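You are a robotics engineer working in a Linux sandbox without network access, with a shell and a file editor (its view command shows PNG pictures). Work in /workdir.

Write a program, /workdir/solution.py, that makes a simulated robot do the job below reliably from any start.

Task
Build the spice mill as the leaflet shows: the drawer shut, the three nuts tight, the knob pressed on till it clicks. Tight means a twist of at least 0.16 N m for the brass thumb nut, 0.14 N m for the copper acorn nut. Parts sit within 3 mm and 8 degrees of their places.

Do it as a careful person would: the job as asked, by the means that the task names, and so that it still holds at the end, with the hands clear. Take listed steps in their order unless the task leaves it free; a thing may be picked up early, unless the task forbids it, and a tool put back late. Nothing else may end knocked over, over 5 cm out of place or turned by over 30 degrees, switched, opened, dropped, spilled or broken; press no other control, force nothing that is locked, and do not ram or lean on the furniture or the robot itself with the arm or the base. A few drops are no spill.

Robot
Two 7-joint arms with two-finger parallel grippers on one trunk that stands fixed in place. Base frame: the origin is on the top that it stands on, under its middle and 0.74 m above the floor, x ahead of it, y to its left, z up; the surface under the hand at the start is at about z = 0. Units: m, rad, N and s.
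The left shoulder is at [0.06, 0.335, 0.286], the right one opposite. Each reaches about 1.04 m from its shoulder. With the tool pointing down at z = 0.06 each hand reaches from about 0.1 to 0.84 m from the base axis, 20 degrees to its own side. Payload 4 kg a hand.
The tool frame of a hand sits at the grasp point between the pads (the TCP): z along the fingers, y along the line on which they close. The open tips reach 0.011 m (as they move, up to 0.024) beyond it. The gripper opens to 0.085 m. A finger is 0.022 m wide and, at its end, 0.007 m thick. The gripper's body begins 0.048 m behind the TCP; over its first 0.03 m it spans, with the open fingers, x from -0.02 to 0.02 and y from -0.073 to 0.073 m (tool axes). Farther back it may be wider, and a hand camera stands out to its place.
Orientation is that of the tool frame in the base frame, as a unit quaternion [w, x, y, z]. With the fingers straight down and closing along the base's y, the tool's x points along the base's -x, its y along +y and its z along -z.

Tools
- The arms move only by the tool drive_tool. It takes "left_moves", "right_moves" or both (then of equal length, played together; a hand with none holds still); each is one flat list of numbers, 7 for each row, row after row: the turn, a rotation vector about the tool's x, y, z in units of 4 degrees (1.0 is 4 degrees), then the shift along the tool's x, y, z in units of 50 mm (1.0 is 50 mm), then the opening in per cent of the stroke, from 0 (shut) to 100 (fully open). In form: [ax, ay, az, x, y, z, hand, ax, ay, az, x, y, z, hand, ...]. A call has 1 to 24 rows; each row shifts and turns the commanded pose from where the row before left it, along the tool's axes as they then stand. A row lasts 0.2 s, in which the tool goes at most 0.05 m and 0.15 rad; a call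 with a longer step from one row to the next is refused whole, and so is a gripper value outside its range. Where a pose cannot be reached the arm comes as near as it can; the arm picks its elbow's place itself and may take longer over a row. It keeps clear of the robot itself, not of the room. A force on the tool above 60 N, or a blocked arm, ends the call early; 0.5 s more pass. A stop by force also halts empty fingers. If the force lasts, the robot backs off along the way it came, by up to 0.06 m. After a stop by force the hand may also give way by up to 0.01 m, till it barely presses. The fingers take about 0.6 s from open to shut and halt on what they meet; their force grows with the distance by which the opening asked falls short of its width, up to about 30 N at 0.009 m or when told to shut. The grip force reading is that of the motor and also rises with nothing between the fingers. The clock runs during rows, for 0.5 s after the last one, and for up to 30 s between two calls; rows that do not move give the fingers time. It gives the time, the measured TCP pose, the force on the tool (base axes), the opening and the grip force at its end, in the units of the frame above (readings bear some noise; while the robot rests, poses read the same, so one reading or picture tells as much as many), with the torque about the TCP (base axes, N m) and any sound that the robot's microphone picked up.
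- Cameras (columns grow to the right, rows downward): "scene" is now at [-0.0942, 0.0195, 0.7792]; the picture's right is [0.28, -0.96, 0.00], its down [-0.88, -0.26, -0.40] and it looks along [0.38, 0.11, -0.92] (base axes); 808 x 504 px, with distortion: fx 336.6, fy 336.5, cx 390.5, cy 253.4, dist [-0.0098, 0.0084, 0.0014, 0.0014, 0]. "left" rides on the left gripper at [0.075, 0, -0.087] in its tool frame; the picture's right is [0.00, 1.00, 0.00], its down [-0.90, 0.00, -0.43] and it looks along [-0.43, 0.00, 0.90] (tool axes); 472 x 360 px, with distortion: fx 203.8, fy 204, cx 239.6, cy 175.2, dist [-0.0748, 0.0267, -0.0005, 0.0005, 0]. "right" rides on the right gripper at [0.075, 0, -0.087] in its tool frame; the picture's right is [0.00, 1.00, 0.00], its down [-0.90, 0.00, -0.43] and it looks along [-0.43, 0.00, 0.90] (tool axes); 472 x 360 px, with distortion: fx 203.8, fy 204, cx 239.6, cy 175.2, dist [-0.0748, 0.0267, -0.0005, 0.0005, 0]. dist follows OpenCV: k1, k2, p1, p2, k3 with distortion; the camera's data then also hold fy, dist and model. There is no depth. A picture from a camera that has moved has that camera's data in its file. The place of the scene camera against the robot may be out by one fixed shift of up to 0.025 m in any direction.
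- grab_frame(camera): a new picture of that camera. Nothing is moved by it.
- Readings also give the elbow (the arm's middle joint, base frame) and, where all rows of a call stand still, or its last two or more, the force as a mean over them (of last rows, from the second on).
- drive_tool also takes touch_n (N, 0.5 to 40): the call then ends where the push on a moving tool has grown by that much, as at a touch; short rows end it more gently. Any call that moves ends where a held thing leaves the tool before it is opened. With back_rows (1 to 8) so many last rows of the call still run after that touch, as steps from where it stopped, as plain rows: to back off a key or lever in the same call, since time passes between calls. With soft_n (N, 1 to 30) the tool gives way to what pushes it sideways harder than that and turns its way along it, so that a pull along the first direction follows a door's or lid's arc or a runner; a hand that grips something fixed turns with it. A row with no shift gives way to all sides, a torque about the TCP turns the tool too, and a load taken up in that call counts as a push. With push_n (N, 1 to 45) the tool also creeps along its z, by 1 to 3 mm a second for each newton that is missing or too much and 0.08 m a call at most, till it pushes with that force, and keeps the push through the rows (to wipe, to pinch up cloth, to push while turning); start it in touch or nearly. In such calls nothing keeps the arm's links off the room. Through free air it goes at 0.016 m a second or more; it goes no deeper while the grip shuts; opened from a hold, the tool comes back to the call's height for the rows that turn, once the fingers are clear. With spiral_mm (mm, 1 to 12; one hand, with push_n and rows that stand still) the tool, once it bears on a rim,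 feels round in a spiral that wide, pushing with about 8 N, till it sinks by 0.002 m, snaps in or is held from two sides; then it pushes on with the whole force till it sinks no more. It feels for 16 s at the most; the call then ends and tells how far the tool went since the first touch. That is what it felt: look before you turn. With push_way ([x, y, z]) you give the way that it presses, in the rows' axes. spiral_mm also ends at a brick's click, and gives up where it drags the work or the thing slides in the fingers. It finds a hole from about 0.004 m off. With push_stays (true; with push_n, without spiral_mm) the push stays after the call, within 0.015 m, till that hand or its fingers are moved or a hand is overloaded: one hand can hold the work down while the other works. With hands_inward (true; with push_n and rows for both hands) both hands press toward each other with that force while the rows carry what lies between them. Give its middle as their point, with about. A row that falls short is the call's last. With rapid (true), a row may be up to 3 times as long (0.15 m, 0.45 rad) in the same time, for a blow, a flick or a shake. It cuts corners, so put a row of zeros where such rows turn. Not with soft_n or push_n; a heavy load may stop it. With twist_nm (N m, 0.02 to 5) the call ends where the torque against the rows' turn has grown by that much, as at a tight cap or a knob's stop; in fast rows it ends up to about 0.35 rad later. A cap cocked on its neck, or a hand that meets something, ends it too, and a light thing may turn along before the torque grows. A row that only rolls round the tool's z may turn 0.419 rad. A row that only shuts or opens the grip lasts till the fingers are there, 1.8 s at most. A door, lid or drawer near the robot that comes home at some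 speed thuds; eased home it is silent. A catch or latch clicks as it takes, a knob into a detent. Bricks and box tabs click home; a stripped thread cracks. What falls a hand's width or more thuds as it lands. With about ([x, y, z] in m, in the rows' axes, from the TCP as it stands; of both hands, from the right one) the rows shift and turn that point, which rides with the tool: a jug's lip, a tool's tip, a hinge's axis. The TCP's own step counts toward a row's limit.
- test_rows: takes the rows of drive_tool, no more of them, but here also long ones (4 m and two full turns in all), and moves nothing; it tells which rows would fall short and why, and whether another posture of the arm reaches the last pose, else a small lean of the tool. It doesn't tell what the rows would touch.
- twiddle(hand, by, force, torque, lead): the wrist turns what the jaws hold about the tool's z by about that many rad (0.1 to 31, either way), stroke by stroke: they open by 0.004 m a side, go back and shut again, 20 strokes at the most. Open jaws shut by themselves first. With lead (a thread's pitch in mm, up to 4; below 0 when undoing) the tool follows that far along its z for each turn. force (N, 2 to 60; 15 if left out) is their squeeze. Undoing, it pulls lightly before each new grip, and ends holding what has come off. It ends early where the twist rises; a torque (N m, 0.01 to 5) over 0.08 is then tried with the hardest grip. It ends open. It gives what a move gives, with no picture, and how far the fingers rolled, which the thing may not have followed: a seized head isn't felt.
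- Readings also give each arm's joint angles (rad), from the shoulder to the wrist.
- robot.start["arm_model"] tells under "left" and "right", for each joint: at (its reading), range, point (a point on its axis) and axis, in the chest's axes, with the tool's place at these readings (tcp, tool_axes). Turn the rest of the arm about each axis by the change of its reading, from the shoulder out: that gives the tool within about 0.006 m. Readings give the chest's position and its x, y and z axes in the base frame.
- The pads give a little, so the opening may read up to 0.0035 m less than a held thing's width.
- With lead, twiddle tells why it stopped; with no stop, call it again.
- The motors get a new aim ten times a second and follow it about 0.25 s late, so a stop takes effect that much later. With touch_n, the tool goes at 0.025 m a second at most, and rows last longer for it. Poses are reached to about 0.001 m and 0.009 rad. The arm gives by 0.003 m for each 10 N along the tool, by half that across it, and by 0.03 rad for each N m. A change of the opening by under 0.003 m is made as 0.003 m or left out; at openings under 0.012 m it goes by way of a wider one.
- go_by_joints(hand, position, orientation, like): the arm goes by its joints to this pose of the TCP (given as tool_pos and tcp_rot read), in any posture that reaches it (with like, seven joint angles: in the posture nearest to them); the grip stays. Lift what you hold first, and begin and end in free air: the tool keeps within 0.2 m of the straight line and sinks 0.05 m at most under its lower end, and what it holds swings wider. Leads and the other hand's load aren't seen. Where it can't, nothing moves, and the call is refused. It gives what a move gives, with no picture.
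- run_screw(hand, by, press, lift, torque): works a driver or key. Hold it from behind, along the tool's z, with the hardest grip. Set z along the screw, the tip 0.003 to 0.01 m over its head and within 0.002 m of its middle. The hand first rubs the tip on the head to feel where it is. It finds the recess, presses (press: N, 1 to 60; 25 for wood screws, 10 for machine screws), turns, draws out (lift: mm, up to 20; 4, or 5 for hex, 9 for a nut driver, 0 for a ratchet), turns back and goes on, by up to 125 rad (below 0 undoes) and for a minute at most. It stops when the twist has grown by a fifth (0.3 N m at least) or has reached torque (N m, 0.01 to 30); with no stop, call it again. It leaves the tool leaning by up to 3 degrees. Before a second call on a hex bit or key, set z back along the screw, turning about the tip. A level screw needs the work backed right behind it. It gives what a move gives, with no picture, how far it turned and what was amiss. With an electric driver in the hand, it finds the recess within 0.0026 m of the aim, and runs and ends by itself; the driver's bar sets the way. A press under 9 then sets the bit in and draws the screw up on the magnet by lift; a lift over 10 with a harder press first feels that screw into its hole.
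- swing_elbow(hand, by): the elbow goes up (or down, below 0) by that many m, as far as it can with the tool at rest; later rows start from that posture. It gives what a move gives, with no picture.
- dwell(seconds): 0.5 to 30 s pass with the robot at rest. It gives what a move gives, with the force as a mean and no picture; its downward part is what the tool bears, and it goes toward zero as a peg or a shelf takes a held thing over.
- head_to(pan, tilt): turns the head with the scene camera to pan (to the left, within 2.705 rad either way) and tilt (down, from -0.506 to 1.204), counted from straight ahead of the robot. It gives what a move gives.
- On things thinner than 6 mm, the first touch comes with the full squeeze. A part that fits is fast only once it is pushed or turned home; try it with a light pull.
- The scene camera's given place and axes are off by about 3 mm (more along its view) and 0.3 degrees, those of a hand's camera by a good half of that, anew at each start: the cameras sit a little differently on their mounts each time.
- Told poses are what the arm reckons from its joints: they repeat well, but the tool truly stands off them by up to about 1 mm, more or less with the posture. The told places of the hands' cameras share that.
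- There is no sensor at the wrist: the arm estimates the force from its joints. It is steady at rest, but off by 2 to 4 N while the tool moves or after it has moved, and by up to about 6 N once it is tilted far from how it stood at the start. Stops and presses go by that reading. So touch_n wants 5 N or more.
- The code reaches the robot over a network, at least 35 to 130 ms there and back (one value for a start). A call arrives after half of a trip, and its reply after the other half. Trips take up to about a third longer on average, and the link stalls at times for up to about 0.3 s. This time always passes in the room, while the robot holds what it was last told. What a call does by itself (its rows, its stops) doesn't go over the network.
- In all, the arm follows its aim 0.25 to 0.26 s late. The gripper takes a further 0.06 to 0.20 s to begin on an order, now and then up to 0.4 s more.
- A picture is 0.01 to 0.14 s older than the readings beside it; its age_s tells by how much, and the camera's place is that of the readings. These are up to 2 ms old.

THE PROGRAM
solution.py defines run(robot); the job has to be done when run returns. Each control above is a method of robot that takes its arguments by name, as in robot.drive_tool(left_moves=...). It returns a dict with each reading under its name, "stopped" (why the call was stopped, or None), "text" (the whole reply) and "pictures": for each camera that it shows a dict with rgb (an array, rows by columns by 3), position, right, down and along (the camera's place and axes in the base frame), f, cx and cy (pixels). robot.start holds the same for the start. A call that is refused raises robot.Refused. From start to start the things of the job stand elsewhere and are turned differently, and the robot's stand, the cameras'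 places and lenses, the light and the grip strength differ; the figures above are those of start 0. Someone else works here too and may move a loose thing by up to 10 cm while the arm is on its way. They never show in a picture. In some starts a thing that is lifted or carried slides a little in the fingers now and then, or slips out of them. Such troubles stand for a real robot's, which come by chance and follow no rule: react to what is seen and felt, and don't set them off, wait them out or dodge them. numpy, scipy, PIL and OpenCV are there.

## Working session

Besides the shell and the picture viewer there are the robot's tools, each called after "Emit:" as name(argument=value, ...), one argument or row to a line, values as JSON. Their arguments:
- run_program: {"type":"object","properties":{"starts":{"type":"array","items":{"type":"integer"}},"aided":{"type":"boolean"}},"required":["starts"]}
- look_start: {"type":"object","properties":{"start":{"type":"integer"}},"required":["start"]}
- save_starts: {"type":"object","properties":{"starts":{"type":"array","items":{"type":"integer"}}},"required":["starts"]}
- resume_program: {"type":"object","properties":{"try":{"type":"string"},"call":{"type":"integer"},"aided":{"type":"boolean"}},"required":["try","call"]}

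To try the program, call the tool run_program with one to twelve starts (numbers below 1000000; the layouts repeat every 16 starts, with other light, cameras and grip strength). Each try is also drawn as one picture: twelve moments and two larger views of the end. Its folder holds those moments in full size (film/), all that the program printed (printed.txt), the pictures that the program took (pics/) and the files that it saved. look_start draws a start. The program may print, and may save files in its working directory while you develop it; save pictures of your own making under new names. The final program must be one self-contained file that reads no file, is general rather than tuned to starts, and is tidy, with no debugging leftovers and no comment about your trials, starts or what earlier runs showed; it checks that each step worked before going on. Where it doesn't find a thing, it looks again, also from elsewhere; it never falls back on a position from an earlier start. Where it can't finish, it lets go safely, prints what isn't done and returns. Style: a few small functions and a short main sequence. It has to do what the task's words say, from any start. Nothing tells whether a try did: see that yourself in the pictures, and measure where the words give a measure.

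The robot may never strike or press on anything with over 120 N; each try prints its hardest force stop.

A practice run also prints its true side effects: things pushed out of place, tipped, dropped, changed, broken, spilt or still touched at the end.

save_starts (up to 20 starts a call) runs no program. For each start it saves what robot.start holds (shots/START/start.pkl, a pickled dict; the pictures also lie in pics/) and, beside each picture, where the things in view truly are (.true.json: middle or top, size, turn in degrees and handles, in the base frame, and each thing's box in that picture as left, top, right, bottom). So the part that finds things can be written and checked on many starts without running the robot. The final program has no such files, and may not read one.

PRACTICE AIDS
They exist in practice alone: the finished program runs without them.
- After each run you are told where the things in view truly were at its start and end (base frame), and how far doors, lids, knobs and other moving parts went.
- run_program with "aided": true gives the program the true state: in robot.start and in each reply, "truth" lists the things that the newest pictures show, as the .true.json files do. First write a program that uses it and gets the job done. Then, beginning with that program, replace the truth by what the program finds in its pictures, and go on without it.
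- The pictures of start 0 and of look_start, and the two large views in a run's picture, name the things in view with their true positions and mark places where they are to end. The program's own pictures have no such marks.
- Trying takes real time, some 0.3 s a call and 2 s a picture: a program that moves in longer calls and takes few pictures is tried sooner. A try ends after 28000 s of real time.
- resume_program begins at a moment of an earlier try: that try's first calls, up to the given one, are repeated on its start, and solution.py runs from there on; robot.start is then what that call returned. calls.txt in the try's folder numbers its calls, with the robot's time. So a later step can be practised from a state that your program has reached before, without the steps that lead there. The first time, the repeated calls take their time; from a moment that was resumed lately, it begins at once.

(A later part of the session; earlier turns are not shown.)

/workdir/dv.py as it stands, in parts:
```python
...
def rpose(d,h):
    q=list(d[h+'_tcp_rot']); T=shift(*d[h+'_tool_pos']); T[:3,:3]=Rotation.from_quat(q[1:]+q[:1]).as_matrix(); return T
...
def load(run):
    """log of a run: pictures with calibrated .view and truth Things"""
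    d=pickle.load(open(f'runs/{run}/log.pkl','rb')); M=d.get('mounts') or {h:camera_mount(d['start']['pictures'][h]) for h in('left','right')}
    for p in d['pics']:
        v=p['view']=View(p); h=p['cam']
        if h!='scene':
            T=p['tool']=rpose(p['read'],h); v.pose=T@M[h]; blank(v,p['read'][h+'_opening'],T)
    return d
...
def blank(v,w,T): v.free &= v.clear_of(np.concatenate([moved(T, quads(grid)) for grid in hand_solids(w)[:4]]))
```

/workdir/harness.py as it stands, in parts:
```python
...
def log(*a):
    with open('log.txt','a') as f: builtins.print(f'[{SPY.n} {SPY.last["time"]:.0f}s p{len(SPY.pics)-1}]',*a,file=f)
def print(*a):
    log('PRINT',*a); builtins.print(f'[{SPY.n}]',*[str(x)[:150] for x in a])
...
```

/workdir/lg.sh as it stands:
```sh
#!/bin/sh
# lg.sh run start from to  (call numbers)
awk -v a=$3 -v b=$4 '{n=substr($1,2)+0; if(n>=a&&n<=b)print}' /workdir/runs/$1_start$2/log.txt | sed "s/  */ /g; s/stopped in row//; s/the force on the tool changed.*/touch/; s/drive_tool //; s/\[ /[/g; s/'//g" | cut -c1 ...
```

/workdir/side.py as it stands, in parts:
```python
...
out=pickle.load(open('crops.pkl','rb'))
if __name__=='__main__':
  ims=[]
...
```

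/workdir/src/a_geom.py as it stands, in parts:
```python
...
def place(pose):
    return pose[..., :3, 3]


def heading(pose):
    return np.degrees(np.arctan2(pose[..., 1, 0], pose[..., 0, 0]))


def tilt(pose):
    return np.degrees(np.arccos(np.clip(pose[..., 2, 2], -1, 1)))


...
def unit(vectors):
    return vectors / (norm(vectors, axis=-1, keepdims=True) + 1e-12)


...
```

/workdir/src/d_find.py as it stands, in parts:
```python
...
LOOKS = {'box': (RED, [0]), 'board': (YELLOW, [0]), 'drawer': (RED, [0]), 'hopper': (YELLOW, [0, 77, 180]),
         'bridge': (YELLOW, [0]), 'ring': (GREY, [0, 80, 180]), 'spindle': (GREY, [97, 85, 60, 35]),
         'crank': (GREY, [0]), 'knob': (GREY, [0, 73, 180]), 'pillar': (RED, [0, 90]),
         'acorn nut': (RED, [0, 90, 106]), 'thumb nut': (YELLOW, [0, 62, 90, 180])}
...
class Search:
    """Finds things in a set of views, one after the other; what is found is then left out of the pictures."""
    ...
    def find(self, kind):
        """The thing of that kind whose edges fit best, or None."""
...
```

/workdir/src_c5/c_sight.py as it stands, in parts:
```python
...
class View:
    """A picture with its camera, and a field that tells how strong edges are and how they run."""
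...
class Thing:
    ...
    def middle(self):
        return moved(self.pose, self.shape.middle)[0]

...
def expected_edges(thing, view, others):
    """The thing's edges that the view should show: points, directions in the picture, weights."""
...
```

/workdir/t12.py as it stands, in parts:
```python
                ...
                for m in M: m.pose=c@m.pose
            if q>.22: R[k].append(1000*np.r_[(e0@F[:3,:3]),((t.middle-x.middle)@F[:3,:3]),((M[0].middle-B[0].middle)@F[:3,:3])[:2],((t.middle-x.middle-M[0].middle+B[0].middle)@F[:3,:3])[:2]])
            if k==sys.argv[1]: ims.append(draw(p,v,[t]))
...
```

```bash
cd /workdir && sed -i 's/@F\[:3,:3\])\[:2\]\])$/@F[:3,:3])[:2],np.degrees(np.arccos(unit(place(v.pose)-t.middle)[2]))\/1000,(M[0].middle-B[0].middle)[2]])/' t12.py && python t12.py ring 025 026 && cat > t20.py <<'E'
from dv import *
for r in sorted(glob.glob('runs/028_*')):
    d=pickle.load(open(r+'/log.pkl','rb'))
    for i,p in enumerate(d['pics'][:-1]):
        if p['why'][-2:]==['offer','carry'] or p['why'][-3:-1]==['offer','carry']:
            h=p['cam']; k,g=p['loads'][h]; T=rpose(p['read'],h); v=View(p); v.pose=T@d['mounts'][h]; blank(v,p['read'][h+'_opening'],T); t=Thing(k,T@g)
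            M=[Thing(a,b) for a,b,c in p['things'] if c and a not in('drawer','crank','knob')]
            if k in('ring','spindle'): print(r[-2:],i,k,'view',round(np.degrees(np.arccos(unit(place(v.pose)-t.middle)[2]))),'tilt',round(180-tilt(T)),'box px',round(sum(expected_edges(m,v,M+[t])[2].sum() for m in M)))
E
python t20.py | sort -k3,3 -s
```

```text
spindle    16 [ 0.7  0.   0.3  1.   0.   0.3  0.1 -0.1  0.9  0.1 88.1 -0.4] [ 1.4  0.4  1.4  0.7  0.4  0.8  0.9  0.7  1.   0.5 29.3  0.6]
ring       15 [ 0.7  0.1 -0.4  1.   0.1 -0.3 -0.2 -0.   1.2  0.1 59.3 -0.2] [0.9 0.5 0.5 0.6 0.5 0.4 0.3 0.9 0.6 0.8 2.5 0.4]
hopper     14 [ 0.3  0.1 -0.8  0.4  0.1 -0.5 -0.5  0.   1.   0.1 34.7 -0.2] [ 0.7  0.4  0.5  0.7  0.4  0.6  0.8  0.9  0.8  0.8 13.2  0.5]
pillar     33 [ 0.1  0.1 -0.1  0.1  0.1 -0.2 -0.4  0.1  0.4  0.  33.5 -0.5] [0.9 0.4 0.6 0.7 0.4 0.6 0.7 0.9 0.7 0.8 8.7 0.5]
bridge     13 [ 0.1  0.3  0.3 -0.4  0.3  0.6 -0.1  0.4 -0.4 -0.1 48.7 -0.6] [0.7 0.5 0.9 0.7 0.5 0.6 0.7 0.7 1.2 0.6 3.9 0.3]
thumb nut  22 [ 0.7 -0.1  0.1  0.6 -0.1 -0.  -0.2  0.   0.8 -0.2 34.4 -0.3] [0.6 0.6 0.5 0.5 0.6 0.5 0.5 0.8 0.6 0.6 0.5 0.5]
crank      9 [ 0.3  0.1 -0.   0.1  0.1  0.2 -0.6 -0.   0.7  0.1 26.7 -0.1] [ 0.5  0.4  0.5  0.3  0.4  0.4  0.5  0.7  0.7  0.9 10.8  0.5]
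acorn nut  6 [ 0.3  0.2 -0.1  0.7  0.2 -0.6 -0.3  0.5  1.  -0.3 36.2 -0.3] [0.7 0.5 0.1 0.9 0.5 0.4 0.6 0.3 0.9 0.6 0.7 0.3]
knob       6 [ 0.8 -0.  -0.6  0.5 -0.  -0.2 -0.2  0.2  0.7 -0.2 35.6 -0.4] [0.8 0.4 1.  0.5 0.4 0.3 0.7 0.6 0.5 0.7 0.5 0.4]
[[-1.   1.3 -0.1  0.5  1.3 -0.2 -0.2  2.   0.7 -0.6 60.4 -0.4]
 [ 0.1  0.4  0.1  0.8  0.4 -0.  -0.2 -0.4  1.1  0.8 60.4 -0. ]
 [ 0.9  0.6 -1.3  1.1  0.6 -0.8 -0.3  0.3  1.4  0.3 60.3 -0.6]
 [ 0.9  0.5 -0.4  0.9  0.5 -0.4  0.5  0.6  0.5 -0.1 59.4 -0.6]
 [ 0.5  0.  -0.6  1.1  0.  -0.7 -0.6  1.3  1.6 -1.3 59.   0. ]
 [ 0.7 -0.2 -0.5  1.2 -0.2 -0.5  0.4  0.2  0.8 -0.4 50.1 -0.4]
 [ 1.6 -0.4  0.   1.1 -0.4 -0.1 -0.4 -1.3  1.5  1.  60.2 -0.1]
 [ 1.2 -0.2 -0.2  1.3 -0.2  0.  -0.5 -0.6  1.8  0.4 59.6  0.2]
 [ 1.7  0.1 -0.3  1.6  0.1 -0.3  0.2 -1.4  1.5  1.5 59.3 -0.3]
 [-0.3 -0.3  0.4 -0.1 -0.3  0.7 -0.2  0.3  0.1 -0.6 60.6 -0.2]
 [ 1.3  0.3 -0.6  1.6  0.3 -0.5 -0.1 -0.2  1.7  0.4 59.5 -0.1]
 [ 2.  -0.2 -1.7  1.8 -0.2 -1.1 -0.3  0.9  2.1 -1.1 60.1 -0.9]
 [-0.1  0.5  0.1  0.2  0.5  0.1 -0.7 -0.5  1.   1.  59.7 -0.4]
 [-0.4 -0.4 -0.6  0.1 -0.4 -0.3 -0.2 -1.   0.4  0.6 60.6  0. ]
 [ 2.  -0.8 -0.1  1.4 -0.8 -0.  -0.  -0.5  1.4 -0.3 60.5  0.7]]
18 29 ring view 60 tilt 30 box px 979
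20 71 ring view 51 tilt 15 box px 1208
21 33 ring view 50 tilt 15 box px 1167
25 40 ring view 60 tilt 30 box px 821
32 79 ring view 60 tilt 30 box px 994
33 26 ring view 60 tilt 30 box px 1011
35 53 ring view 50 tilt 15 box px 1167
38 34 ring view 59 tilt 30 box px 946
39 38 ring view 60 tilt 30 box px 965
40 49 ring view 60 tilt 30 box px 960
40 62 ring view 61 tilt 30 box px 1027
40 75 ring view 51 tilt 15 box px 1049
43 45 ring view 60 tilt 30 box px 985
45 79 ring view 50 tilt 15 box px 1055
18 25 spindle view 108 tilt 75 box px 1264
20 55 spindle view 123 tilt 90 box px 1602
21 26 spindle view 26 tilt 60 box px 255
25 36 spindle view 100 tilt 60 box px 1388
32 47 spindle view 56 tilt 90 box px 44
32 75 spindle view 93 tilt 60 box px 1136
33 22 spindle view 99 tilt 60 box px 1376
35 49 spindle view 94 tilt 60 box px 1262
38 30 spindle view 107 tilt 75 box px 1209
39 34 spindle view 108 tilt 74 box px 1257
40 26 spindle view 56 tilt 90 box px 34
40 42 spindle view 42 tilt 75 box px 125
43 29 spindle view 43 tilt 75 box px 119
45 75 spindle view 99 tilt 60 box px 1395
```

```bash
cd /workdir && ./lg.sh 028 20 660 880 230 | grep -v "swing_elbow\|drift" | sed 's/the twist at the wrist//' | head -70
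```

```text
[661 1191s p93] twiddle left {} [0.2796, 0.0322, 0.1483] [0.0, -0.8, 0.2] 0.0349 None 2.985 2 1.218 
[668 1208s p93] twiddle left {} [0.2819, 0.034, 0.1492] [0.0, -0.8, 0.9] 0.0349 None 3.037 2 1.244 
[671 1222s p93] twiddle left {} [0.28, 0.0321, 0.1485] [-1.2, -0.8, 0.6] 0.0351 None 3.037 2 1.23 
[675 1236s p93] twiddle left {} [0.2819, 0.0342, 0.1492] [-0.7, -1.7, 1.0] 0.0349 None 3.002 2 1.227 
[678 1267s p93] twiddle left {} [0.2812, 0.0332, 0.1487] [0.8, 0.0, 0.1] 0.0336  rose to the torque asked for 2.583 4 0.192 
[688 1286s p93] STEP second thumb nut on
[693 1294s p94] pick thumb nut 0.46 moved [-0.3 0.2 0. ] 0.0 
[697 1297s p95] pick thumb nut 0.50 moved [0.4 -0.5 0. ] 0.0 
[702 1302s p95] pick thumb nut left cost 2.8 tilt 0 w 0.0228 [0.2625 -0.2892 0.0485]
[706 1308s p96] carry thumb nut 0.15 moved [-0.4 0.4 -0.5] 0.0 
[706 1308s p96] see_mill 0.34 
[710 1312s p96] lower left -0.5 tilt 0
[711 1320s p96] twiddle left {} [0.3521, -0.0372, 0.1533] [-0.1, 0.6, 0.8] 0.0344 None 1.92 2 1.456 
[714 1334s p96] twiddle left {} [0.3516, -0.0371, 0.1528] [-0.1, 0.1, 0.0] 0.0344 None 3.019 2 1.255 
[719 1341s p97] see_mill 0.37 
[719 1341s p97] fit_part thumb nut 0.39 moved [0. 0.5 -1.1] 0.0 
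[719 1341s p97] STEP second thumb nut tight
[723 1348s p98] see_mill 0.36 
[731 1368s p98] right {touch_n: 6} [0.3292, -0.0854, 0.0945] [3.3, 2.6, 0.7] 0.0  6 (right hand): touch
[732 1369s p98] right {push_n: 14} [0.3289, -0.0855, 0.0943] [1.9, 1.8, 12.3] 0.0 None 
[733 1377s p98] twiddle left {} [0.3517, -0.0375, 0.1492] [-1.2, 0.5, 0.3] 0.0349 None 1.798 2 1.428 
[736 1392s p98] twiddle left {} [0.3518, -0.0376, 0.1489] [0.3, -1.8, 0.2] 0.0349 None 3.072 2 1.236 
[738 1404s p98] twiddle left {} [0.3523, -0.0368, 0.1484] [0.4, -1.0, 0.2] 0.0344 None 3.019 2 1.225 
[741 1417s p98] twiddle left {} [0.3516, -0.0377, 0.1495] [-0.6, -1.0, 0.4] 0.0344 None 3.054 2 1.243 
[743 1430s p98] twiddle left {} [0.3523, -0.0373, 0.1493] [0.2, -0.5, 0.4] 0.0344 None 3.019 2 1.222 
[745 1442s p98] twiddle left {} [0.3518, -0.0377, 0.1481] [0.6, -0.2, 0.0] 0.0344 None 3.037 2 1.23 
[749 1456s p98] twiddle left {} [0.3519, -0.0372, 0.1489] [-1.6, -0.2, 0.8] 0.0344 None 3.002 2 1.213 
[751 1469s p98] twiddle left {} [0.3517, -0.0373, 0.149] [-0.3, -0.2, 0.6] 0.0349 None 3.037 2 1.234 
[753 1481s p98] twiddle left {} [0.3519, -0.0372, 0.1487] [-0.9, -0.4, -0.1] 0.0351 None 3.002 2 1.218 
[756 1494s p98] twiddle left {} [0.3525, -0.0369, 0.1492] [-0.1, -0.8, 0.9] 0.0349 None 3.037 2 1.241 
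[758 1525s p98] twiddle left {} [0.352, -0.0371, 0.1486] [-0.3, -0.3, 0.2] 0.0344 None 3.019 4 -0.29 
[761 1539s p98] twiddle left {} [0.352, -0.0368, 0.1496] [0.1, -0.4, -0.4] 0.0351 None 3.264 2 1.155 
[764 1557s p98] twiddle left {} [0.3531, -0.0362, 0.1498] [0.5, 0.7, -0.5] 0.0349 None 3.089 2 1.239 
[766 1572s p98] twiddle left {} [0.3502, -0.0382, 0.1488] [-1.0, -0.9, 0.9] 0.034 None 2.915 2 1.168 
[769 1596s p98] twiddle left {} [0.3515, -0.0372, 0.1492] [0.6, -2.0, 0.2] 0.0349 None 2.95 4 1.183 
[772 1621s p98] twiddle left {} [0.3522, -0.038, 0.1495] [-0.5, 0.9, 1.1] 0.0344 None 3.211 4 1.415 
[779 1636s p98] PRINT second thumb nut tight: the thumb nut did not come tight
[822 1704s p106] survey leaflet 0.45 moved [0.1 0.8 0. ] 0.0 
[822 1704s p106] survey 14
[827 1724s p107] see_mill 0.37 
[835 1743s p107] right {touch_n: 6} [0.3288, -0.0854, 0.0948] [2.5, 3.5, -1.0] 0.0  6 (right hand): touch
[836 1744s p107] right {push_n: 14} [0.3285, -0.0855, 0.0945] [1.6, 1.6, 13.4] 0.0 None 
[837 1755s p107] twiddle left {} [0.3516, -0.0371, 0.1497] [-0.7, 0.7, 0.5] 0.0344 None 2.182 2 1.546 
[840 1771s p107] twiddle left {} [0.3517, -0.037, 0.1495] [-0.1, -0.7, 0.4] 0.034 None 2.81 2 1.215 
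[845 1789s p107] twiddle left {} [0.3516, -0.0367, 0.1497] [0.5, -0.9, -0.4] 0.0349 None 3.037 2 1.19 
[848 1814s p107] twiddle left {} [0.3527, -0.0364, 0.1493] [0.0, 0.5, 0.5] 0.0349 None 3.089 4 1.367 
[851 1846s p107] twiddle left {} [0.3519, -0.0366, 0.1493] [-1.2, 0.4, 0.0] 0.0344  rose to the torque asked for 2.094 4 -0.278 
[853 1860s p107] twiddle left {} [0.3514, -0.0364, 0.149] [0.3, -1.0, 0.1] 0.0336 None 3.246 2 1.122 
[856 1880s p107] twiddle left {} [0.3516, -0.0365, 0.1493] [-0.1, -0.1, 0.2] 0.0351  rose to the torque asked for 1.239 3 -0.293 
[858 1894s p107] twiddle left {} [0.3514, -0.0378, 0.1491] [-0.2, -0.3, 0.1] 0.0336 None 3.211 2 1.141 
[861 1914s p107] twiddle left {} [0.3515, -0.0363, 0.1495] [-0.7, 0.0, 0.2] 0.0351  rose to the torque asked for 1.222 3 -0.206 
[864 1929s p107] twiddle left {} [0.3517, -0.0363, 0.1496] [-1.0, 0.4, 1.3] 0.034 None 3.403 2 1.218 
[868 1952s p107] twiddle left {} [0.3512, -0.0372, 0.1495] [-0.7, 0.4, 0.5] 0.0349 None 2.95 4 1.244 
[871 1970s p107] twiddle left {} [0.3512, -0.0366, 0.15] [-0.4, 0.5, 1.5] 0.0349 None 3.002 2 1.171 
[874 1987s p107] twiddle left {} [0.352, -0.0372, 0.1493] [-1.3, 0.1, 0.8] 0.0349 None 2.985 2 1.176 
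[877 2006s p107] twiddle left {} [0.3515, -0.0365, 0.1491] [-0.7, 0.0, 1.1] 0.0349 None 2.985 2 1.183 
[880 2024s p107] twiddle left {} [0.3524, -0.0361, 0.149] [-0.2, -0.3, 0.9] 0.0349 None 3.072 2 1.243 
```

```bash
cd /workdir && ./lg.sh 028 45 780 960 200 | grep -v "swing_elbow\|drift" | sed 's/the twist at the wrist//' | head -40; ./lg.sh 028 20 1125 1233 150 | grep -v "swing_elbow\|drift"; ./lg.sh 028 45 0 345 150 | grep -v "swing_elbow\|drift"
```

```text
[783 1524s p103] pick thumb nut 0.54 moved [0.2 -0.3 0. ] 0.0 
[787 1528s p103] pick thumb nut left cost 1.9 tilt 0 w 0.0228 [0.1268 0.0362 0.0508]
[791 1535s p104] carry thumb nut 0.44 moved [-0.2 0.1 -0.8] 0.0 
[791 1535s p104] see_mill 0.36 
[794 1538s p104] lower left -1.8 tilt 0
[795 1546s p104] twiddle left {} [0.4625, 0.0471, 0.1559] [-0.6, 1.0, 0.0] 0.0348 None 2.042 2 1.525 
[801 1563s p104] twiddle left {} [0.463, 0.0474, 0.1522] [-0.7, 2.6, -0.7] 0.0348 None 2.985 2 1.307 
[808 1573s p105] see_mill 0.38 
[808 1573s p105] fit_part thumb nut 0.37 moved [0.1 0. -0.4] 0.0 
[808 1573s p105] STEP second thumb nut tight
[812 1580s p106] see_mill 0.36 
[820 1601s p106] right {touch_n: 6} [0.508, -0.0626, 0.0982] [-1.5, 2.5, 2.6] 0.0  7 (right hand): touch
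[821 1603s p106] right {push_n: 14} [0.5085, -0.0621, 0.0982] [-3.8, 0.3, 13.1] 0.0 None 
[822 1611s p106] twiddle left {} [0.4631, 0.0464, 0.1512] [-0.1, 0.9, -1.4] 0.034 None 1.92 2 1.48 
[825 1626s p106] twiddle left {} [0.4628, 0.0474, 0.1509] [0.0, 2.7, -1.6] 0.034 None 3.072 2 1.293 
[827 1638s p106] twiddle left {} [0.4631, 0.0477, 0.1504] [-2.0, -0.5, -0.2] 0.0328 None 2.897 2 1.232 
[829 1650s p106] twiddle left {} [0.4628, 0.0469, 0.1497] [-0.5, 1.1, 0.0] 0.0344 None 3.054 2 1.213 
[831 1663s p106] twiddle left {} [0.4635, 0.048, 0.1496] [-0.2, 1.7, -1.1] 0.0348 None 3.037 2 1.246 
[833 1675s p106] twiddle left {} [0.4629, 0.0464, 0.15] [-0.3, 2.0, 0.6] 0.0348 None 2.967 2 1.199 
[836 1690s p106] twiddle left {} [0.4638, 0.0481, 0.1493] [-1.0, 0.2, -1.4] 0.0348 None 3.264 2 1.316 
[842 1706s p106] twiddle left {} [0.4626, 0.0461, 0.1502] [-1.0, 1.9, -0.9] 0.0348 None 2.88 2 1.227 
[845 1719s p106] twiddle left {} [0.4638, 0.0486, 0.1509] [1.0, 1.7, -0.2] 0.0344 None 3.019 2 1.21 
[847 1732s p106] twiddle left {} [0.4625, 0.0463, 0.1504] [-1.0, 1.1, -0.9] 0.0344 None 3.054 2 1.223 
[850 1746s p106] twiddle left {} [0.4636, 0.0487, 0.151] [-1.1, 1.8, 0.0] 0.034 None 3.054 2 1.222 
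[854 1768s p106] twiddle left {} [0.4628, 0.0468, 0.15] [-1.0, 2.0, -1.0] 0.0344 None 3.002 3 1.171 
[858 1792s p106] twiddle left {} [0.4636, 0.0478, 0.1498] [-1.4, 2.7, -0.6] 0.034 None 3.089 3 1.257 
[861 1808s p106] twiddle left {} [0.4635, 0.0476, 0.1499] [-0.5, 0.3, -0.7] 0.0344 None 2.967 2 1.204 
[863 1821s p106] twiddle left {} [0.4634, 0.0469, 0.1496] [-0.9, 1.4, -1.2] 0.0332 None 3.072 2 1.257 
[866 1842s p106] twiddle left {} [0.464, 0.0474, 0.1499] [-0.9, 1.7, 0.8] 0.0336 None 2.932 3 1.206 
[872 1857s p106] PRINT second thumb nut tight: the thumb nut did not come tight
[919 1934s p114] survey leaflet 0.45 moved [-0. 0.6 0. ] 0.0 
[919 1934s p114] survey 14
[924 1948s p115] see_mill 0.37 
[932 1970s p115] right {touch_n: 6} [0.5096, -0.0607, 0.0983] [-0.1, 3.2, 3.0] 0.0  6 (right hand): touch
[933 1971s p115] right {push_n: 14} [0.5096, -0.0607, 0.0983] [-3.0, 1.2, 13.5] 0.0 None 
[934 1982s p115] twiddle left {} [0.4637, 0.0485, 0.15] [-0.9, 2.1, 0.8] 0.034  rose to the torque asked for 0.017 2 -0.058 
[937 2000s p115] twiddle left {} [0.4649, 0.0491, 0.1497] [-0.4, 0.7, 1.4] 0.0344  rose to the torque asked for 0.035 2 -1.211 
[947 2018s p115] STEP crank on
[957 2036s p116] pick crank 0.44 moved [0.2 -0.1 0. ] 0.5 
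[1133 2618s p126] pick knob 0.57 moved [0.2 0.2 0. ] 0.0 
[1137 2622s p127] pick knob 0.58 moved [-0. -0.1 0. ] 0.0 
[1141 2626s p127] pick knob left cost 0.3 tilt 0 w 0.028 [0.1892 -0.2082 0.0537]
[1145 2632s p128] carry knob 0.52 moved [0. -0. 0.2] 0.0 
[1145 2632s p128] see_mill 0.43 
[1145 2632s p128] see_crank -1.3 
[1149 2637s p128] lower left -1.4 tilt 0
[1153 2640s p129] see_mill 0.44 
[1153 2640s p129] fit_part knob 0.51 moved [-0.6 0.2 -1.6] 0.0 
[1153 2640s p129] STEP knob clicked home
[1157 2644s p130] see_mill 0.44 
[1161 2654s p130] left {push_n: 14} [0.2643, 0.0599, 0.2053] [-3.0, 2.0, 13.0] 0.0 None 
[1161 2654s p130] heard: snap
[1162 2655s p130] STEP crank still along the box
[1166 2660s p131] see_mill 0.43 
[1166 2660s p131] PRINT crank still along the box: the crank is not to be seen
[1209 2728s p139] survey leaflet 0.49 moved [-0. 0.5 0. ] 0.1 
[1209 2728s p139] survey 14
[1214 2743s p140] see_mill 0.43 
[1214 2743s p140] see_crank -1.3 
[1214 2743s p140] STEP drawer still shut
[1218 2750s p141] see_mill 0.44 
[1218 2750s p141] see_drawer 1.8 
[1226 2763s p142] see_mill 0.42 
[1226 2763s p142] see_drawer -0.5 
[1233 2775s p142] END cpu 144.843023518
[0 0s p-1] STEP table found
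[4 20s p-1] STEP parts found
[44 82s p7] survey leaflet 0.43 moved [-5.1 -8.7 0. ] 0.2 
[44 82s p7] survey 14
[44 82s p7] STEP box stood ready
[49 115s p8] PRINT box stood ready: the spindle cannot be gripped where it lies
[97 195s p16] survey leaflet 0.45 moved [-0.3 0.6 0. ] 0.1 
[97 195s p16] inspect spindle tilt 99 
[97 195s p16] survey 14
[102 224s p17] PRINT box stood ready: the spindle cannot be gripped where it lies
[150 303s p25] survey leaflet 0.43 moved [-0.3 0.1 0. ] 0.1 
[165 351s p28] inspect spindle tilt 92 
[165 351s p28] survey 14
[182 390s p30] pick pillar 0.37 moved [0. -0.1 0. ] 0.0 
[186 394s p31] pick pillar 0.40 moved [0.3 0.4 0. ] 0.0 
[190 399s p31] pick pillar right cost 0.0 tilt 0 w 0.0156 [0.3212 -0.0258 0.0628]
[194 404s p32] carry pillar 0.42 moved [-0.2 -0.9 -0.4] 0.0 
[199 410s p32] right {touch_n: 6} [0.2241, 0.1922, 0.0414] [-1.6, 1.3, 3.0] 0.0156  5 (right hand): touch
[199 410s p32] lower left -0.3 tilt 0
[203 414s p33] put_down pillar 0.39 moved [-0.6 -0.1 0. ] 1.1 
[203 414s p33] put_down [0.2246 0.1922 0. ]
[208 420s p34] pick box 0.49 moved [-0. 0.5 0. ] 0.0 
[212 423s p35] pick box 0.39 moved [-0.4 0.4 0. ] 0.4 
[216 429s p35] pick box right cost 0.0 tilt 0 w 0.0336 [0.4085 0.1076 0.1031]
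[220 432s p36] carry box 0.37 moved [0. -1.2 -0.1] 0.2 
[225 437s p36] lower left -0.0 tilt 0
[229 441s p37] put_down box 0.44 moved [0.2 -0.5 0. ] 0.4 
[229 441s p37] put_down [0.46 0. 0. ]
[229 441s p37] STEP drawer in and shut
[234 446s p38] pick drawer 0.01 moved [-0.2 1.8 0. ] 0.6 
[234 446s p38] PRINT drawer in and shut: the drawer is no longer where it was
[283 525s p46] survey leaflet 0.44 moved [0.2 -0.3 0. ] 0.1 
[298 572s p49] inspect spindle tilt 92 
[298 572s p49] survey 14
[310 600s p50] pick drawer 0.46 moved [0.4 -0.2 0. ] 0.2 
[314 603s p51] pick drawer 0.38 moved [0.5 -0.1 0. ] 0.0 
[319 610s p51] pick drawer right cost 5.4 tilt 15 w 0.056 [0.3031 0.145 0.0563]
[325 620s p52] see_mill 0.44 
[329 626s p53] carry drawer 0.42 moved [1. -0. -0.4] 1.3 
[334 638s p53] right {touch_n: 6} [0.3618, -0.0006, 0.0473] [-0.4, 1.5, -1.1] 0.056  13 (right hand): touch
[335 640s p53] PRINT drawer in and shut: the drawer did not go in
[341 654s p54] carry drawer 0.45 moved [-0.8 -0. -0.4] 0.6 
```

```bash
cd /workdir && ./lg.sh 028 20 880 920 230 | grep -v "swing_elbow\|drift" | sed 's/the twist at the wrist//' | head; grep -h twiddle runs/028_*/log.txt | grep -v None | sed 's/.*\] [0-9.]* the/the/' | cut -c1-100 | sed 's/ -\?[0-9.]* [0-9] -\?[0-9.]* *$//' | sort | uniq -c; ./lg.sh 028 45 345 520 150 | grep -v "swing_elbow\|drift" | head -40; python sp.py 028 20:131 20:140 45:52 45:53 45:8:spi:d 45:26:spi:d 45:27:spi:d 45:28:spi:d 45:47:spi:d 45:48:spi:d
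```

```text
[880 2024s p107] twiddle left {} [0.3524, -0.0361, 0.149] [-0.2, -0.3, 0.9] 0.0349 None 3.072 2 1.243 
[883 2044s p107] twiddle left {} [0.3513, -0.0364, 0.1496] [-0.6, -0.6, 0.8] 0.0351  rose to the torque asked for 1.187 3 -0.061 
[893 2062s p107] STEP crank on
[904 2086s p108] pick crank 0.38 moved [0.1 0.9 0. ] 0.6 
[908 2089s p109] pick crank 0.36 moved [0.3 0.2 0. ] 0.1 
[912 2095s p109] pick crank right cost 0.6 tilt 0 w 0.0181 [0.4624 -0.0344 0.0481]
[916 2101s p110] carry crank 0.34 moved [-0.3 -0. -0.6] 0.1 
[916 2101s p110] see_mill 0.30 
     34 the twist at the wrist rose to the torque asked for
[346 658s p54] lower left -0.2 tilt 14
[350 662s p55] put_down drawer 0.40 moved [0.4 -0.1 0. ] 0.0 
[350 662s p55] put_down [0.4311 -0.3723 0. ]
[394 732s p63] survey leaflet 0.42 moved [0.1 -0.5 0. ] 0.0 
[409 781s p66] inspect spindle tilt 96 
[409 781s p66] survey 14
[420 802s p67] pick drawer 0.42 moved [-0.2 -0.6 0. ] 0.0 
[424 806s p68] pick drawer 0.42 moved [0.4 0.1 0. ] 0.4 
[432 816s p68] pick drawer right cost 1.1 tilt 0 w 0.056 [0.4443 -0.3714 0.052 ]
[437 827s p69] see_mill 0.43 
[442 834s p70] carry drawer 0.40 moved [0.5 0. 0. ] 1.2 
[457 863s p71] see_mill 0.44 
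[457 863s p71] see_drawer 51.2 
[459 870s p71] right {touch_n: 6} [0.3092, -0.002, 0.0493] [-1.6, 2.3, 1.2] 0.0  21 (right hand): touch
[465 881s p72] see_mill 0.47 
[465 881s p72] see_drawer -0.6 
[465 881s p72] STEP spindle in
[479 912s p73] pick spindle 0.37 moved [0.5 -0.8 0. ] 1.8 
[483 915s p74] pick spindle 0.40 moved [-1.6 0.9 0. ] 2.2 
[490 922s p74] pick spindle left cost 8.4 tilt 36 w 0.0096 [0.2998 -0.2487 0.0462]
[494 928s p75] carry spindle 0.44 moved [-1.3 -0.4 0.6] 2.6 
[494 928s p75] see_mill 0.46 
[498 934s p75] lower left 0.3 tilt 57
[502 940s p76] see_mill 0.52 
[502 940s p76] fit_part spindle 0.38 moved [-0.2 0.1 0.1] 0.0 
[502 940s p76] STEP burr ring in
[515 969s p77] pick ring 0.44 moved [0.8 0.7 0. ] 0.0 
[519 973s p78] pick ring 0.44 moved [-0.4 -0.6 0. ] 0.0 
```

View /workdir/v/sp.png

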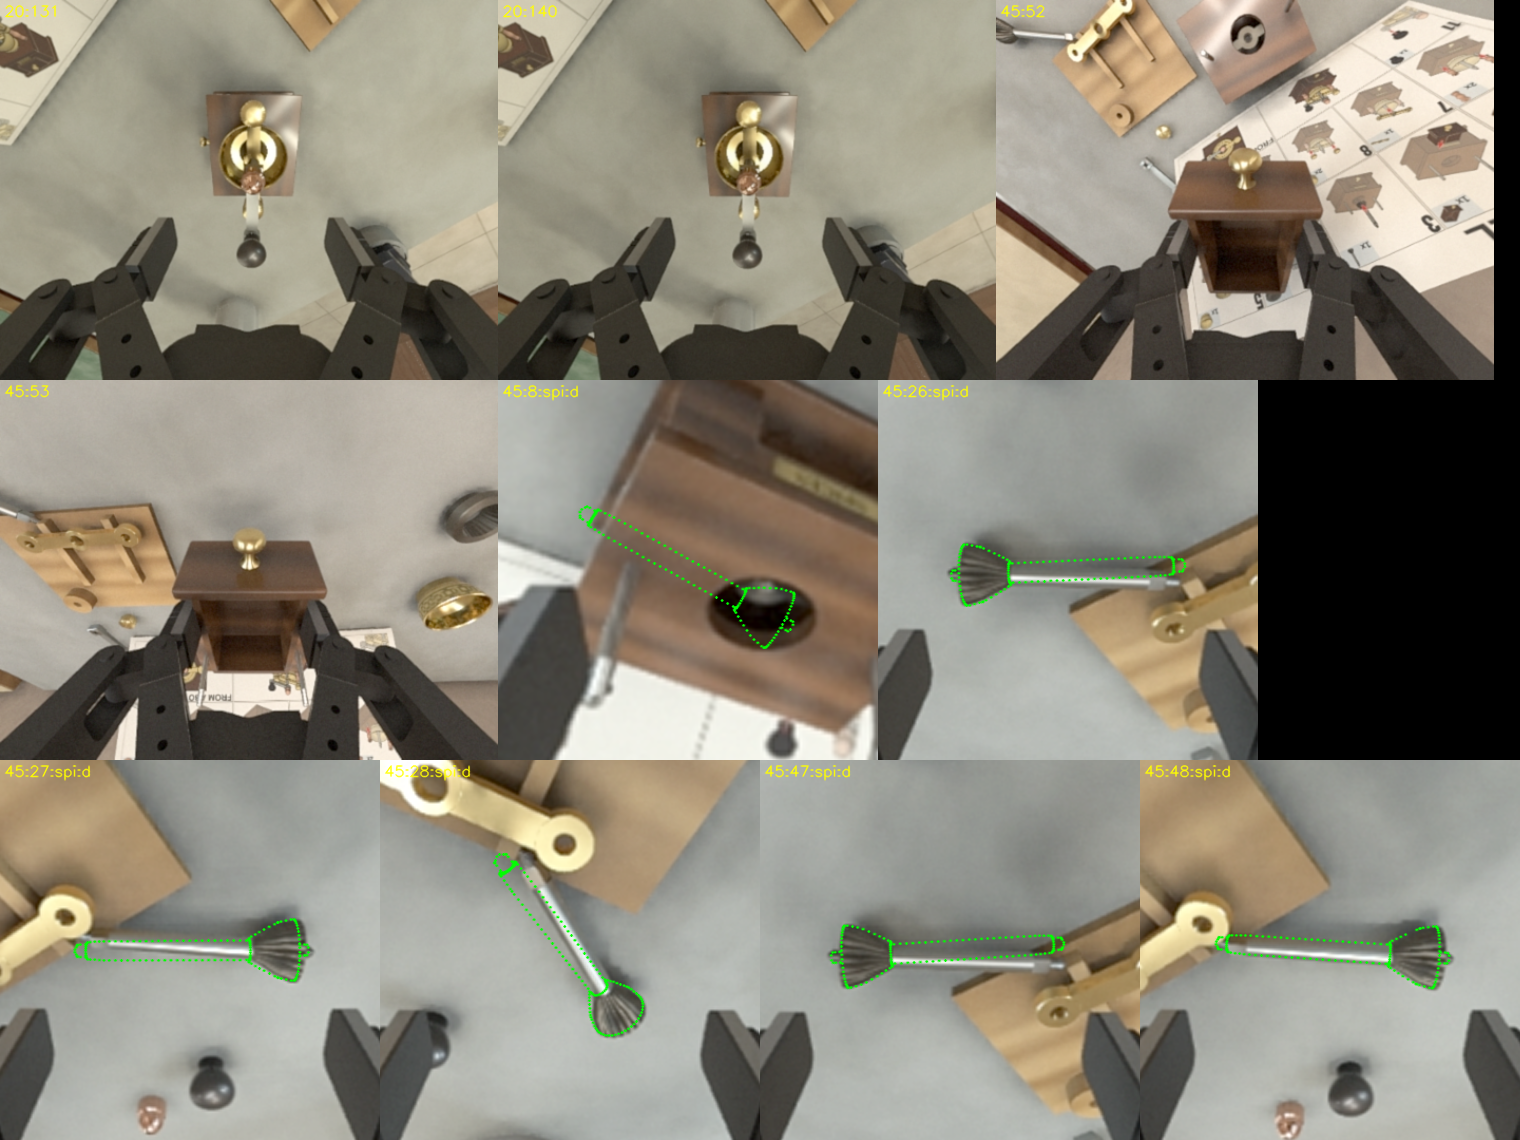

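```bash
cd /workdir && cat src/d_find.py; cat t7.py; nproc; sed -n 1,105p src/a_geom.py | grep -A1 "^def" | grep -v '^--'
```

```text
# ---------------------------------------------------------------- finding things

HUES = GREY, RED, YELLOW = (0, 0), (0.17, 0.07), (0.13, 0.26)
# Large things first: the hue against the table's, and the tilts at which the thing may come to rest.
LOOKS = {'box': (RED, [0]), 'board': (YELLOW, [0]), 'drawer': (RED, [0]), 'hopper': (YELLOW, [0, 77, 180]),
         'bridge': (YELLOW, [0]), 'ring': (GREY, [0, 80, 180]), 'spindle': (GREY, [97, 85, 60, 35]),
         'crank': (GREY, [0]), 'knob': (GREY, [0, 73, 180]), 'pillar': (RED, [0, 90]),
         'acorn nut': (RED, [0, 90, 106]), 'thumb nut': (YELLOW, [0, 62, 90, 180])}
ON_RAILS = shift(-0.012, [-0.05, -0.035, -0.02], 0.018)


def resting(kind, degrees, step):
    """The poses of such a thing that lies at this tilt with its middle over the origin, all round in steps."""
    shape = SHAPES[kind]
    pose = turn('x', degrees) @ shift(*-shape.middle)
    pose[2, 3] -= moved(pose, shape.points)[:, 2].min()
    return all_round(360 if shape.round and degrees in (0, 180) else step) @ pose


def rate(thing, views, others, tries):
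    """Lays a thing at rest on the pictures and returns the rating, less a little if it has tipped over."""
    lying = 10 < tilt(thing.pose) < 170
    rocking = 0.2 * (thing.kind == 'spindle') + 0.03 * lying
    rating = fit(thing, views, (0.008, 0.008, 0.0005 + 0.025 * rocking, rocking, rocking, 0.12), others=others, tries=tries)
    if thing.shape.round:
        thing.pose = rolled_level(thing.pose)
    return rating - 0.03 * thing.tipped


def find_leaflet(view):
    """The leaflet is the sheet that faces the robot and is brighter than its surroundings on all sides."""
    poses = np.float32(combos(shift(*np.mgrid[0.2:1:0.015, -0.7:0.7:0.015]), all_round(4)))
    poses = poses[(place(poses) * poses[:, :3, 1]).sum(1) > 0.05]
    border = np.linspace(SHEET[1], np.roll(SHEET[1], 1, 0), 6, endpoint=False).reshape(-1, 3)
    inward, light = 0.07 * (SHEET[0, 0] - border), cv2.GaussianBlur(view.colour[..., 0], (0, 0), 1.5)
    score = []
    for some in np.array_split(poses, 20):
        inside, outside = (sample(light, view.pixels(moved(some, border + side * inward))) for side in (1, -1))
        score.extend((np.clip(inside - outside, 0, 0.15) * (outside > 3)).mean(1))
    found = [Thing('leaflet', pose) for pose in poses[np.argsort(score)[-15:]]]
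    ratings = [[fit(leaflet, [view], (far, far, far / 3, 0, 0, 4 * far)) for far in (0.02, 0.006)][-1] for leaflet in found]
    return found[np.argmax(ratings)] if max(ratings) > 0.2 else None


def likeness(view, hue):
    """For each pixel, how much it stands out from the table in that hue."""
    colour = view.colour - np.median(view.colour[view.free > 0], 0)
    relief = cv2.morphologyEx(colour[..., 0], cv2.MORPH_GRADIENT, np.ones((3, 3)))
    relief = cv2.morphologyEx(np.maximum(relief - np.median(relief), 0), cv2.MORPH_CLOSE, np.ones((7, 7)))
    contrast = np.minimum((relief / 0.12) ** 2 + (colour[..., 1:] ** 2).sum(2) / 0.1 ** 2, 1)
    return np.float32(view.free * contrast * np.exp(-((colour[..., 1:] - hue) ** 2).sum(2) / 0.12 ** 2))


class Search:
    """Finds things in a set of views, one after the other; what is found is then left out of the pictures."""
    STEP, LAYER, LAYERS = 0.004, 0.012, 8

    def __init__(self, views, known, area):
        self.views, self.known, self.area = views, [], area
        self.ground = moved(area, np.stack(np.mgrid[-0.68:0.68:self.STEP, -0.68:0.28:self.STEP, 0:1], -1)[:, :, 0])
        layers = np.concatenate([self.ground + (0, 0, (i + 0.5) * self.LAYER) for i in range(self.LAYERS)])
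        self.pixels = [np.complex64(view.pixels(layers)) for view in views]
        self.images = [np.dstack([*(likeness(view, hue) for hue in HUES), view.free]) for view in views]
        for thing in known:
            self.add(thing)

    def add(self, thing):
        self.known.append(thing)
        channels = [HUES.index(LOOKS[thing.kind][0]), 3] if thing.kind in LOOKS else slice(4)
        for view, image in zip(self.views, self.images):
            image[..., channels] *= cv2.erode(view.clear_of(thing.triangles), np.ones((5, 5)))[..., None]

    def volume(self, channel):
        """How much each spot over the table shows in one hue, in the views that see it."""
        total = sum(sample(np.dstack([image[..., channel], np.maximum(image[..., channel], image[..., 3])]), pixels)
                    for image, pixels in zip(self.images, self.pixels))
        return (total[..., 0] / (total[..., 1] + 0.7)).reshape(self.LAYERS, *self.ground.shape[:2])

    def guesses(self, kind):
        """Poses of such a thing at rest, and how well each fills a blot of its hue."""
        (hue, tilts), shape = LOOKS[kind], SHAPES[kind]
        volume, top = self.volume(HUES.index(hue)), np.maximum(Heights(self.known).top[cells(self.ground)], 0)
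        spots = np.flatnonzero(np.pad(volume[:5].max(0)[28:-28, 28:-28] > 0.25, 28))
        blur = np.ptp(shape.points[:, 1]) / self.STEP / 1.5
        volume = np.ravel([layer - 0.8 * cv2.GaussianBlur(layer, (0, 0), blur) for layer in volume])
        probes, scores, poses = np.random.default_rng(0).choice(shape.points, 60), [], []
        for degrees in tilts:
            for pose in resting(kind, degrees, 10):
                x, y, z = np.float32(moved(pose, probes)).T
                under = spots[:, None] + np.int32(np.round(x / self.STEP) * top.shape[1] + np.round(y / self.STEP))
                lift = np.maximum((top.ravel()[under] - z).max(1), 0)
                layer = np.minimum(np.int32((z + lift[:, None]) / self.LAYER), self.LAYERS - 1)
                score = volume[layer * top.size + under].mean(1) * (lift < 0.08)
                best = np.argsort(-score)[:300]
                scores.extend(score[best])
                poses.extend(shift(*self.ground.reshape(-1, 3)[spots[best], :2].T, lift[best]) @ turn('z', heading(self.area)) @ pose)
        return np.reshape(poses, (-1, 4, 4)), np.array(scores)

    def find(self, kind):
        """The thing of that kind whose edges fit best, or None."""
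        poses, scores = self.guesses(kind)
        ends, found = moved(poses, SHAPES[kind].ends), []
        while len(found) < 16 * len(LOOKS[kind][1]) and scores.max(initial=0) > 0.08:
            best = scores.argmax()
            found.append(Thing(kind, poses[best]))
            scores[norm(ends - ends[best], axis=2).max(1) < 0.008 + 0.15 * SHAPES[kind].radius] = 0
        found += [Thing(kind, pose) for thing in self.known if (kind, thing.kind) == ('bridge', 'board') for pose in thing.pose @ ON_RAILS]
        found = sorted(found, key=lambda thing: rate(thing, self.views, self.known, 400))[-6:]
        ratings = [rate(thing, self.views, self.known, 3000) for thing in found]
        if max(ratings, default=0) > 0.19:
            self.add(found[np.argmax(ratings)])
            return self.known[-1]


from dv import *
for r in [SURVEYS[int(i)] for i in sys.argv[1:]] or SURVEYS:
    d=load(r); T=[Thing(*a) for a in pickle.load(open(f'runs/{r}/T.pkl','rb'))]; V=[p['view'] for p in d['pics'][1:]]
    known=[t for t in T if t.kind=='leaflet']+[Thing('robot',SAME)]; out=[]; t0=time.time(); S=Search(V,known,known[0].pose)
    for k in LOOKS:
        for n in range(1+(k in('pillar','thumb nut'))):
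            f=S.find(k); e=moved(f.pose,f.shape.ends)
            e=min(norm(e-moved(t.pose@S,f.shape.ends),axis=1).max() for t in T if t.kind==k for S in([SAME,turn('z',180)] if k in('bridge','box') else [SAME]))
            if e>.003 or k in('spindle','crank'): out.append(f"{k} {e*1000:.0f} {S.rate(f,400):.2f}")
    print(r[9:],*out,round(time.time()-t0),'s',flush=True)
2
def shift(x=0.0, y=0.0, z=0.0):
    """A translation, or an array of them."""
def mm(x=0, y=0, z=0):
    return shift(*(np.divide(value, 1000) for value in (x, y, z)))
def motion(six):
    """The pose(s) for x, y, z and a rotation vector."""
def turn(axis, degrees):
    """A rotation about 'x', 'y' or 'z', or an array of them."""
def combos(*sets):
    """Every product of one pose from each set."""
def moved(pose, points):
    return points @ np.swapaxes(pose[..., :3, :3], -1, -2) + pose[..., None, :3, 3]
def place(pose):
    return pose[..., :3, 3]
def heading(pose):
    return np.degrees(np.arctan2(pose[..., 1, 0], pose[..., 0, 0]))
def tilt(pose):
    return np.degrees(np.arccos(np.clip(pose[..., 2, 2], -1, 1)))
def rotvec(pose):
    return Rotation.from_matrix(pose[..., :3, :3]).as_rotvec()
def unit(vectors):
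    return vectors / (norm(vectors, axis=-1, keepdims=True) + 1e-12)
def all_round(step):
    return turn('z', np.arange(0, 360, step))
def level(pose):
    return shift(*place(pose)) @ turn('z', heading(pose))
def upright(pose):
    """The pose set level on the table."""
def rolled_level(pose):
    """The pose turned about its z till its x is level."""
```

```bash
cd /workdir && cat > t21.py <<'E'
"""first survey of runs: candidates for a kind"""
from dv import *
def survey_views(d,n=0):
    I=[i for i,p in enumerate(d['pics']) if p['why'][-2:]==['survey','look_at']]
    G=np.split(I,np.flatnonzero(np.diff(I)>1)+1); return G[n]
if __name__=='__main__':
    d=load(sys.argv[1]); I=survey_views(d,int(sys.argv[2])); V=[d['pics'][i]['view'] for i in I]; T=[Thing(a,b) for a,b,c in d['pics'][I[-1]+1]['things']]
    known=[t for t in T if t.kind in('leaflet','robot')]; S=Search(V,known,known[1].pose)
    _rate=rate
    def rate(t,v,o,n):
        a=t.middle; r=_rate(t,v,o,n)
        if t.kind==sys.argv[3] and (n>400 or norm(t.middle[:2]-eval(sys.argv[4]))<.03): print(n,a,t.middle,round(tilt(t.pose)),round(heading(t.pose)),round(r,2),round(sum(expected_edges(t,x,o)[2].sum() for x in v)))
        return r
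    import dv; dv.rate=rate
    for k in LOOKS:
        f=S.find(k)
        if k==sys.argv[3]: break
E
python t21.py 028_start45 0 spindle "(.299,-.251)"
```

```text
400 [ 0.294  -0.2533  0.0102] [ 0.2994 -0.2501  0.0114] 93 147 0.26 529
400 [ 0.302  -0.2529  0.0189] [ 0.3021 -0.2522  0.0159] 86 142 0.25 538
400 [ 0.3017 -0.2489  0.0102] [ 0.3007 -0.2513  0.0075] 102 155 0.19 486
400 [ 0.3137 -0.2482  0.03  ] [ 0.3154 -0.2496  0.0301] 98 -44 0.13 597
400 [ 0.2871 -0.2738  0.0102] [ 0.2882 -0.2688  0.0137] 90 -54 0.07 556
400 [ 0.3102 -0.2564  0.0255] [ 0.3056 -0.2557  0.0233] 78 136 0.2 549
400 [ 0.2829 -0.27    0.0189] [ 0.2832 -0.2723  0.0163] 89 -58 0.09 554
400 [ 0.3182 -0.256   0.03  ] [ 0.3178 -0.2532  0.0296] 97 -38 0.15 602
400 [ 0.2864 -0.2618  0.0125] [ 0.2915 -0.2593  0.0103] 96 -59 0.1 564
400 [ 0.3131 -0.2363  0.0192] [ 0.3089 -0.2409  0.0149] 84 152 0.14 555
400 [ 0.3151 -0.2722  0.037 ] [ 0.3156 -0.27    0.0402] 54 115 0.17 527
400 [ 0.2951 -0.2733  0.0125] [ 0.3006 -0.2656  0.0097] 94 -38 0.1 545
400 [ 0.3106 -0.2644  0.037 ] [ 0.3142 -0.2643  0.0339] 62 122 0.18 537
400 [ 0.298  -0.2531  0.0189] [ 0.2952 -0.2477  0.0139] 92 155 0.17 549
400 [ 0.2833 -0.278   0.0189] [ 0.2882 -0.2748  0.0197] 84 -51 0.07 576
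400 [ 0.3106 -0.2644  0.0189] [ 0.309  -0.2585  0.0238] 76 130 0.14 554
400 [ 0.2915 -0.2815  0.0189] [ 0.2943 -0.2799  0.0165] 88 -35 0.06 573
400 [ 0.2982 -0.2571  0.0102] [ 0.2954 -0.2516  0.0068] 106 -23 0.13 582
400 [ 0.3033 -0.2769  0.037 ] [ 0.303  -0.2759  0.0344] 51 -12 0.07 552
400 [ 0.3104 -0.2604  0.0174] [ 0.3053 -0.255   0.0135] 89 137 0.17 499
400 [ 0.3262 -0.2556  0.0391] [ 0.324  -0.2562  0.039 ] 80 -25 0.14 625
3000 [ 0.3007 -0.2513  0.0075] [ 0.2982 -0.2493  0.0094] 97 150 0.29 502
3000 [ 0.3056 -0.2557  0.0233] [ 0.3061 -0.2562  0.0241] 77 135 0.23 550
3000 [0.508  0.0912 0.0129] [0.4988 0.0906 0.0123] 101 1 0.31 229
3000 [0.5079 0.0947 0.0124] [0.4989 0.095  0.0154] 118 -4 0.28 186
3000 [ 0.3021 -0.2522  0.0159] [ 0.3013 -0.2517  0.0145] 89 144 0.28 535
3000 [ 0.2994 -0.2501  0.0114] [ 0.2992 -0.2501  0.0113] 93 147 0.29 529
```

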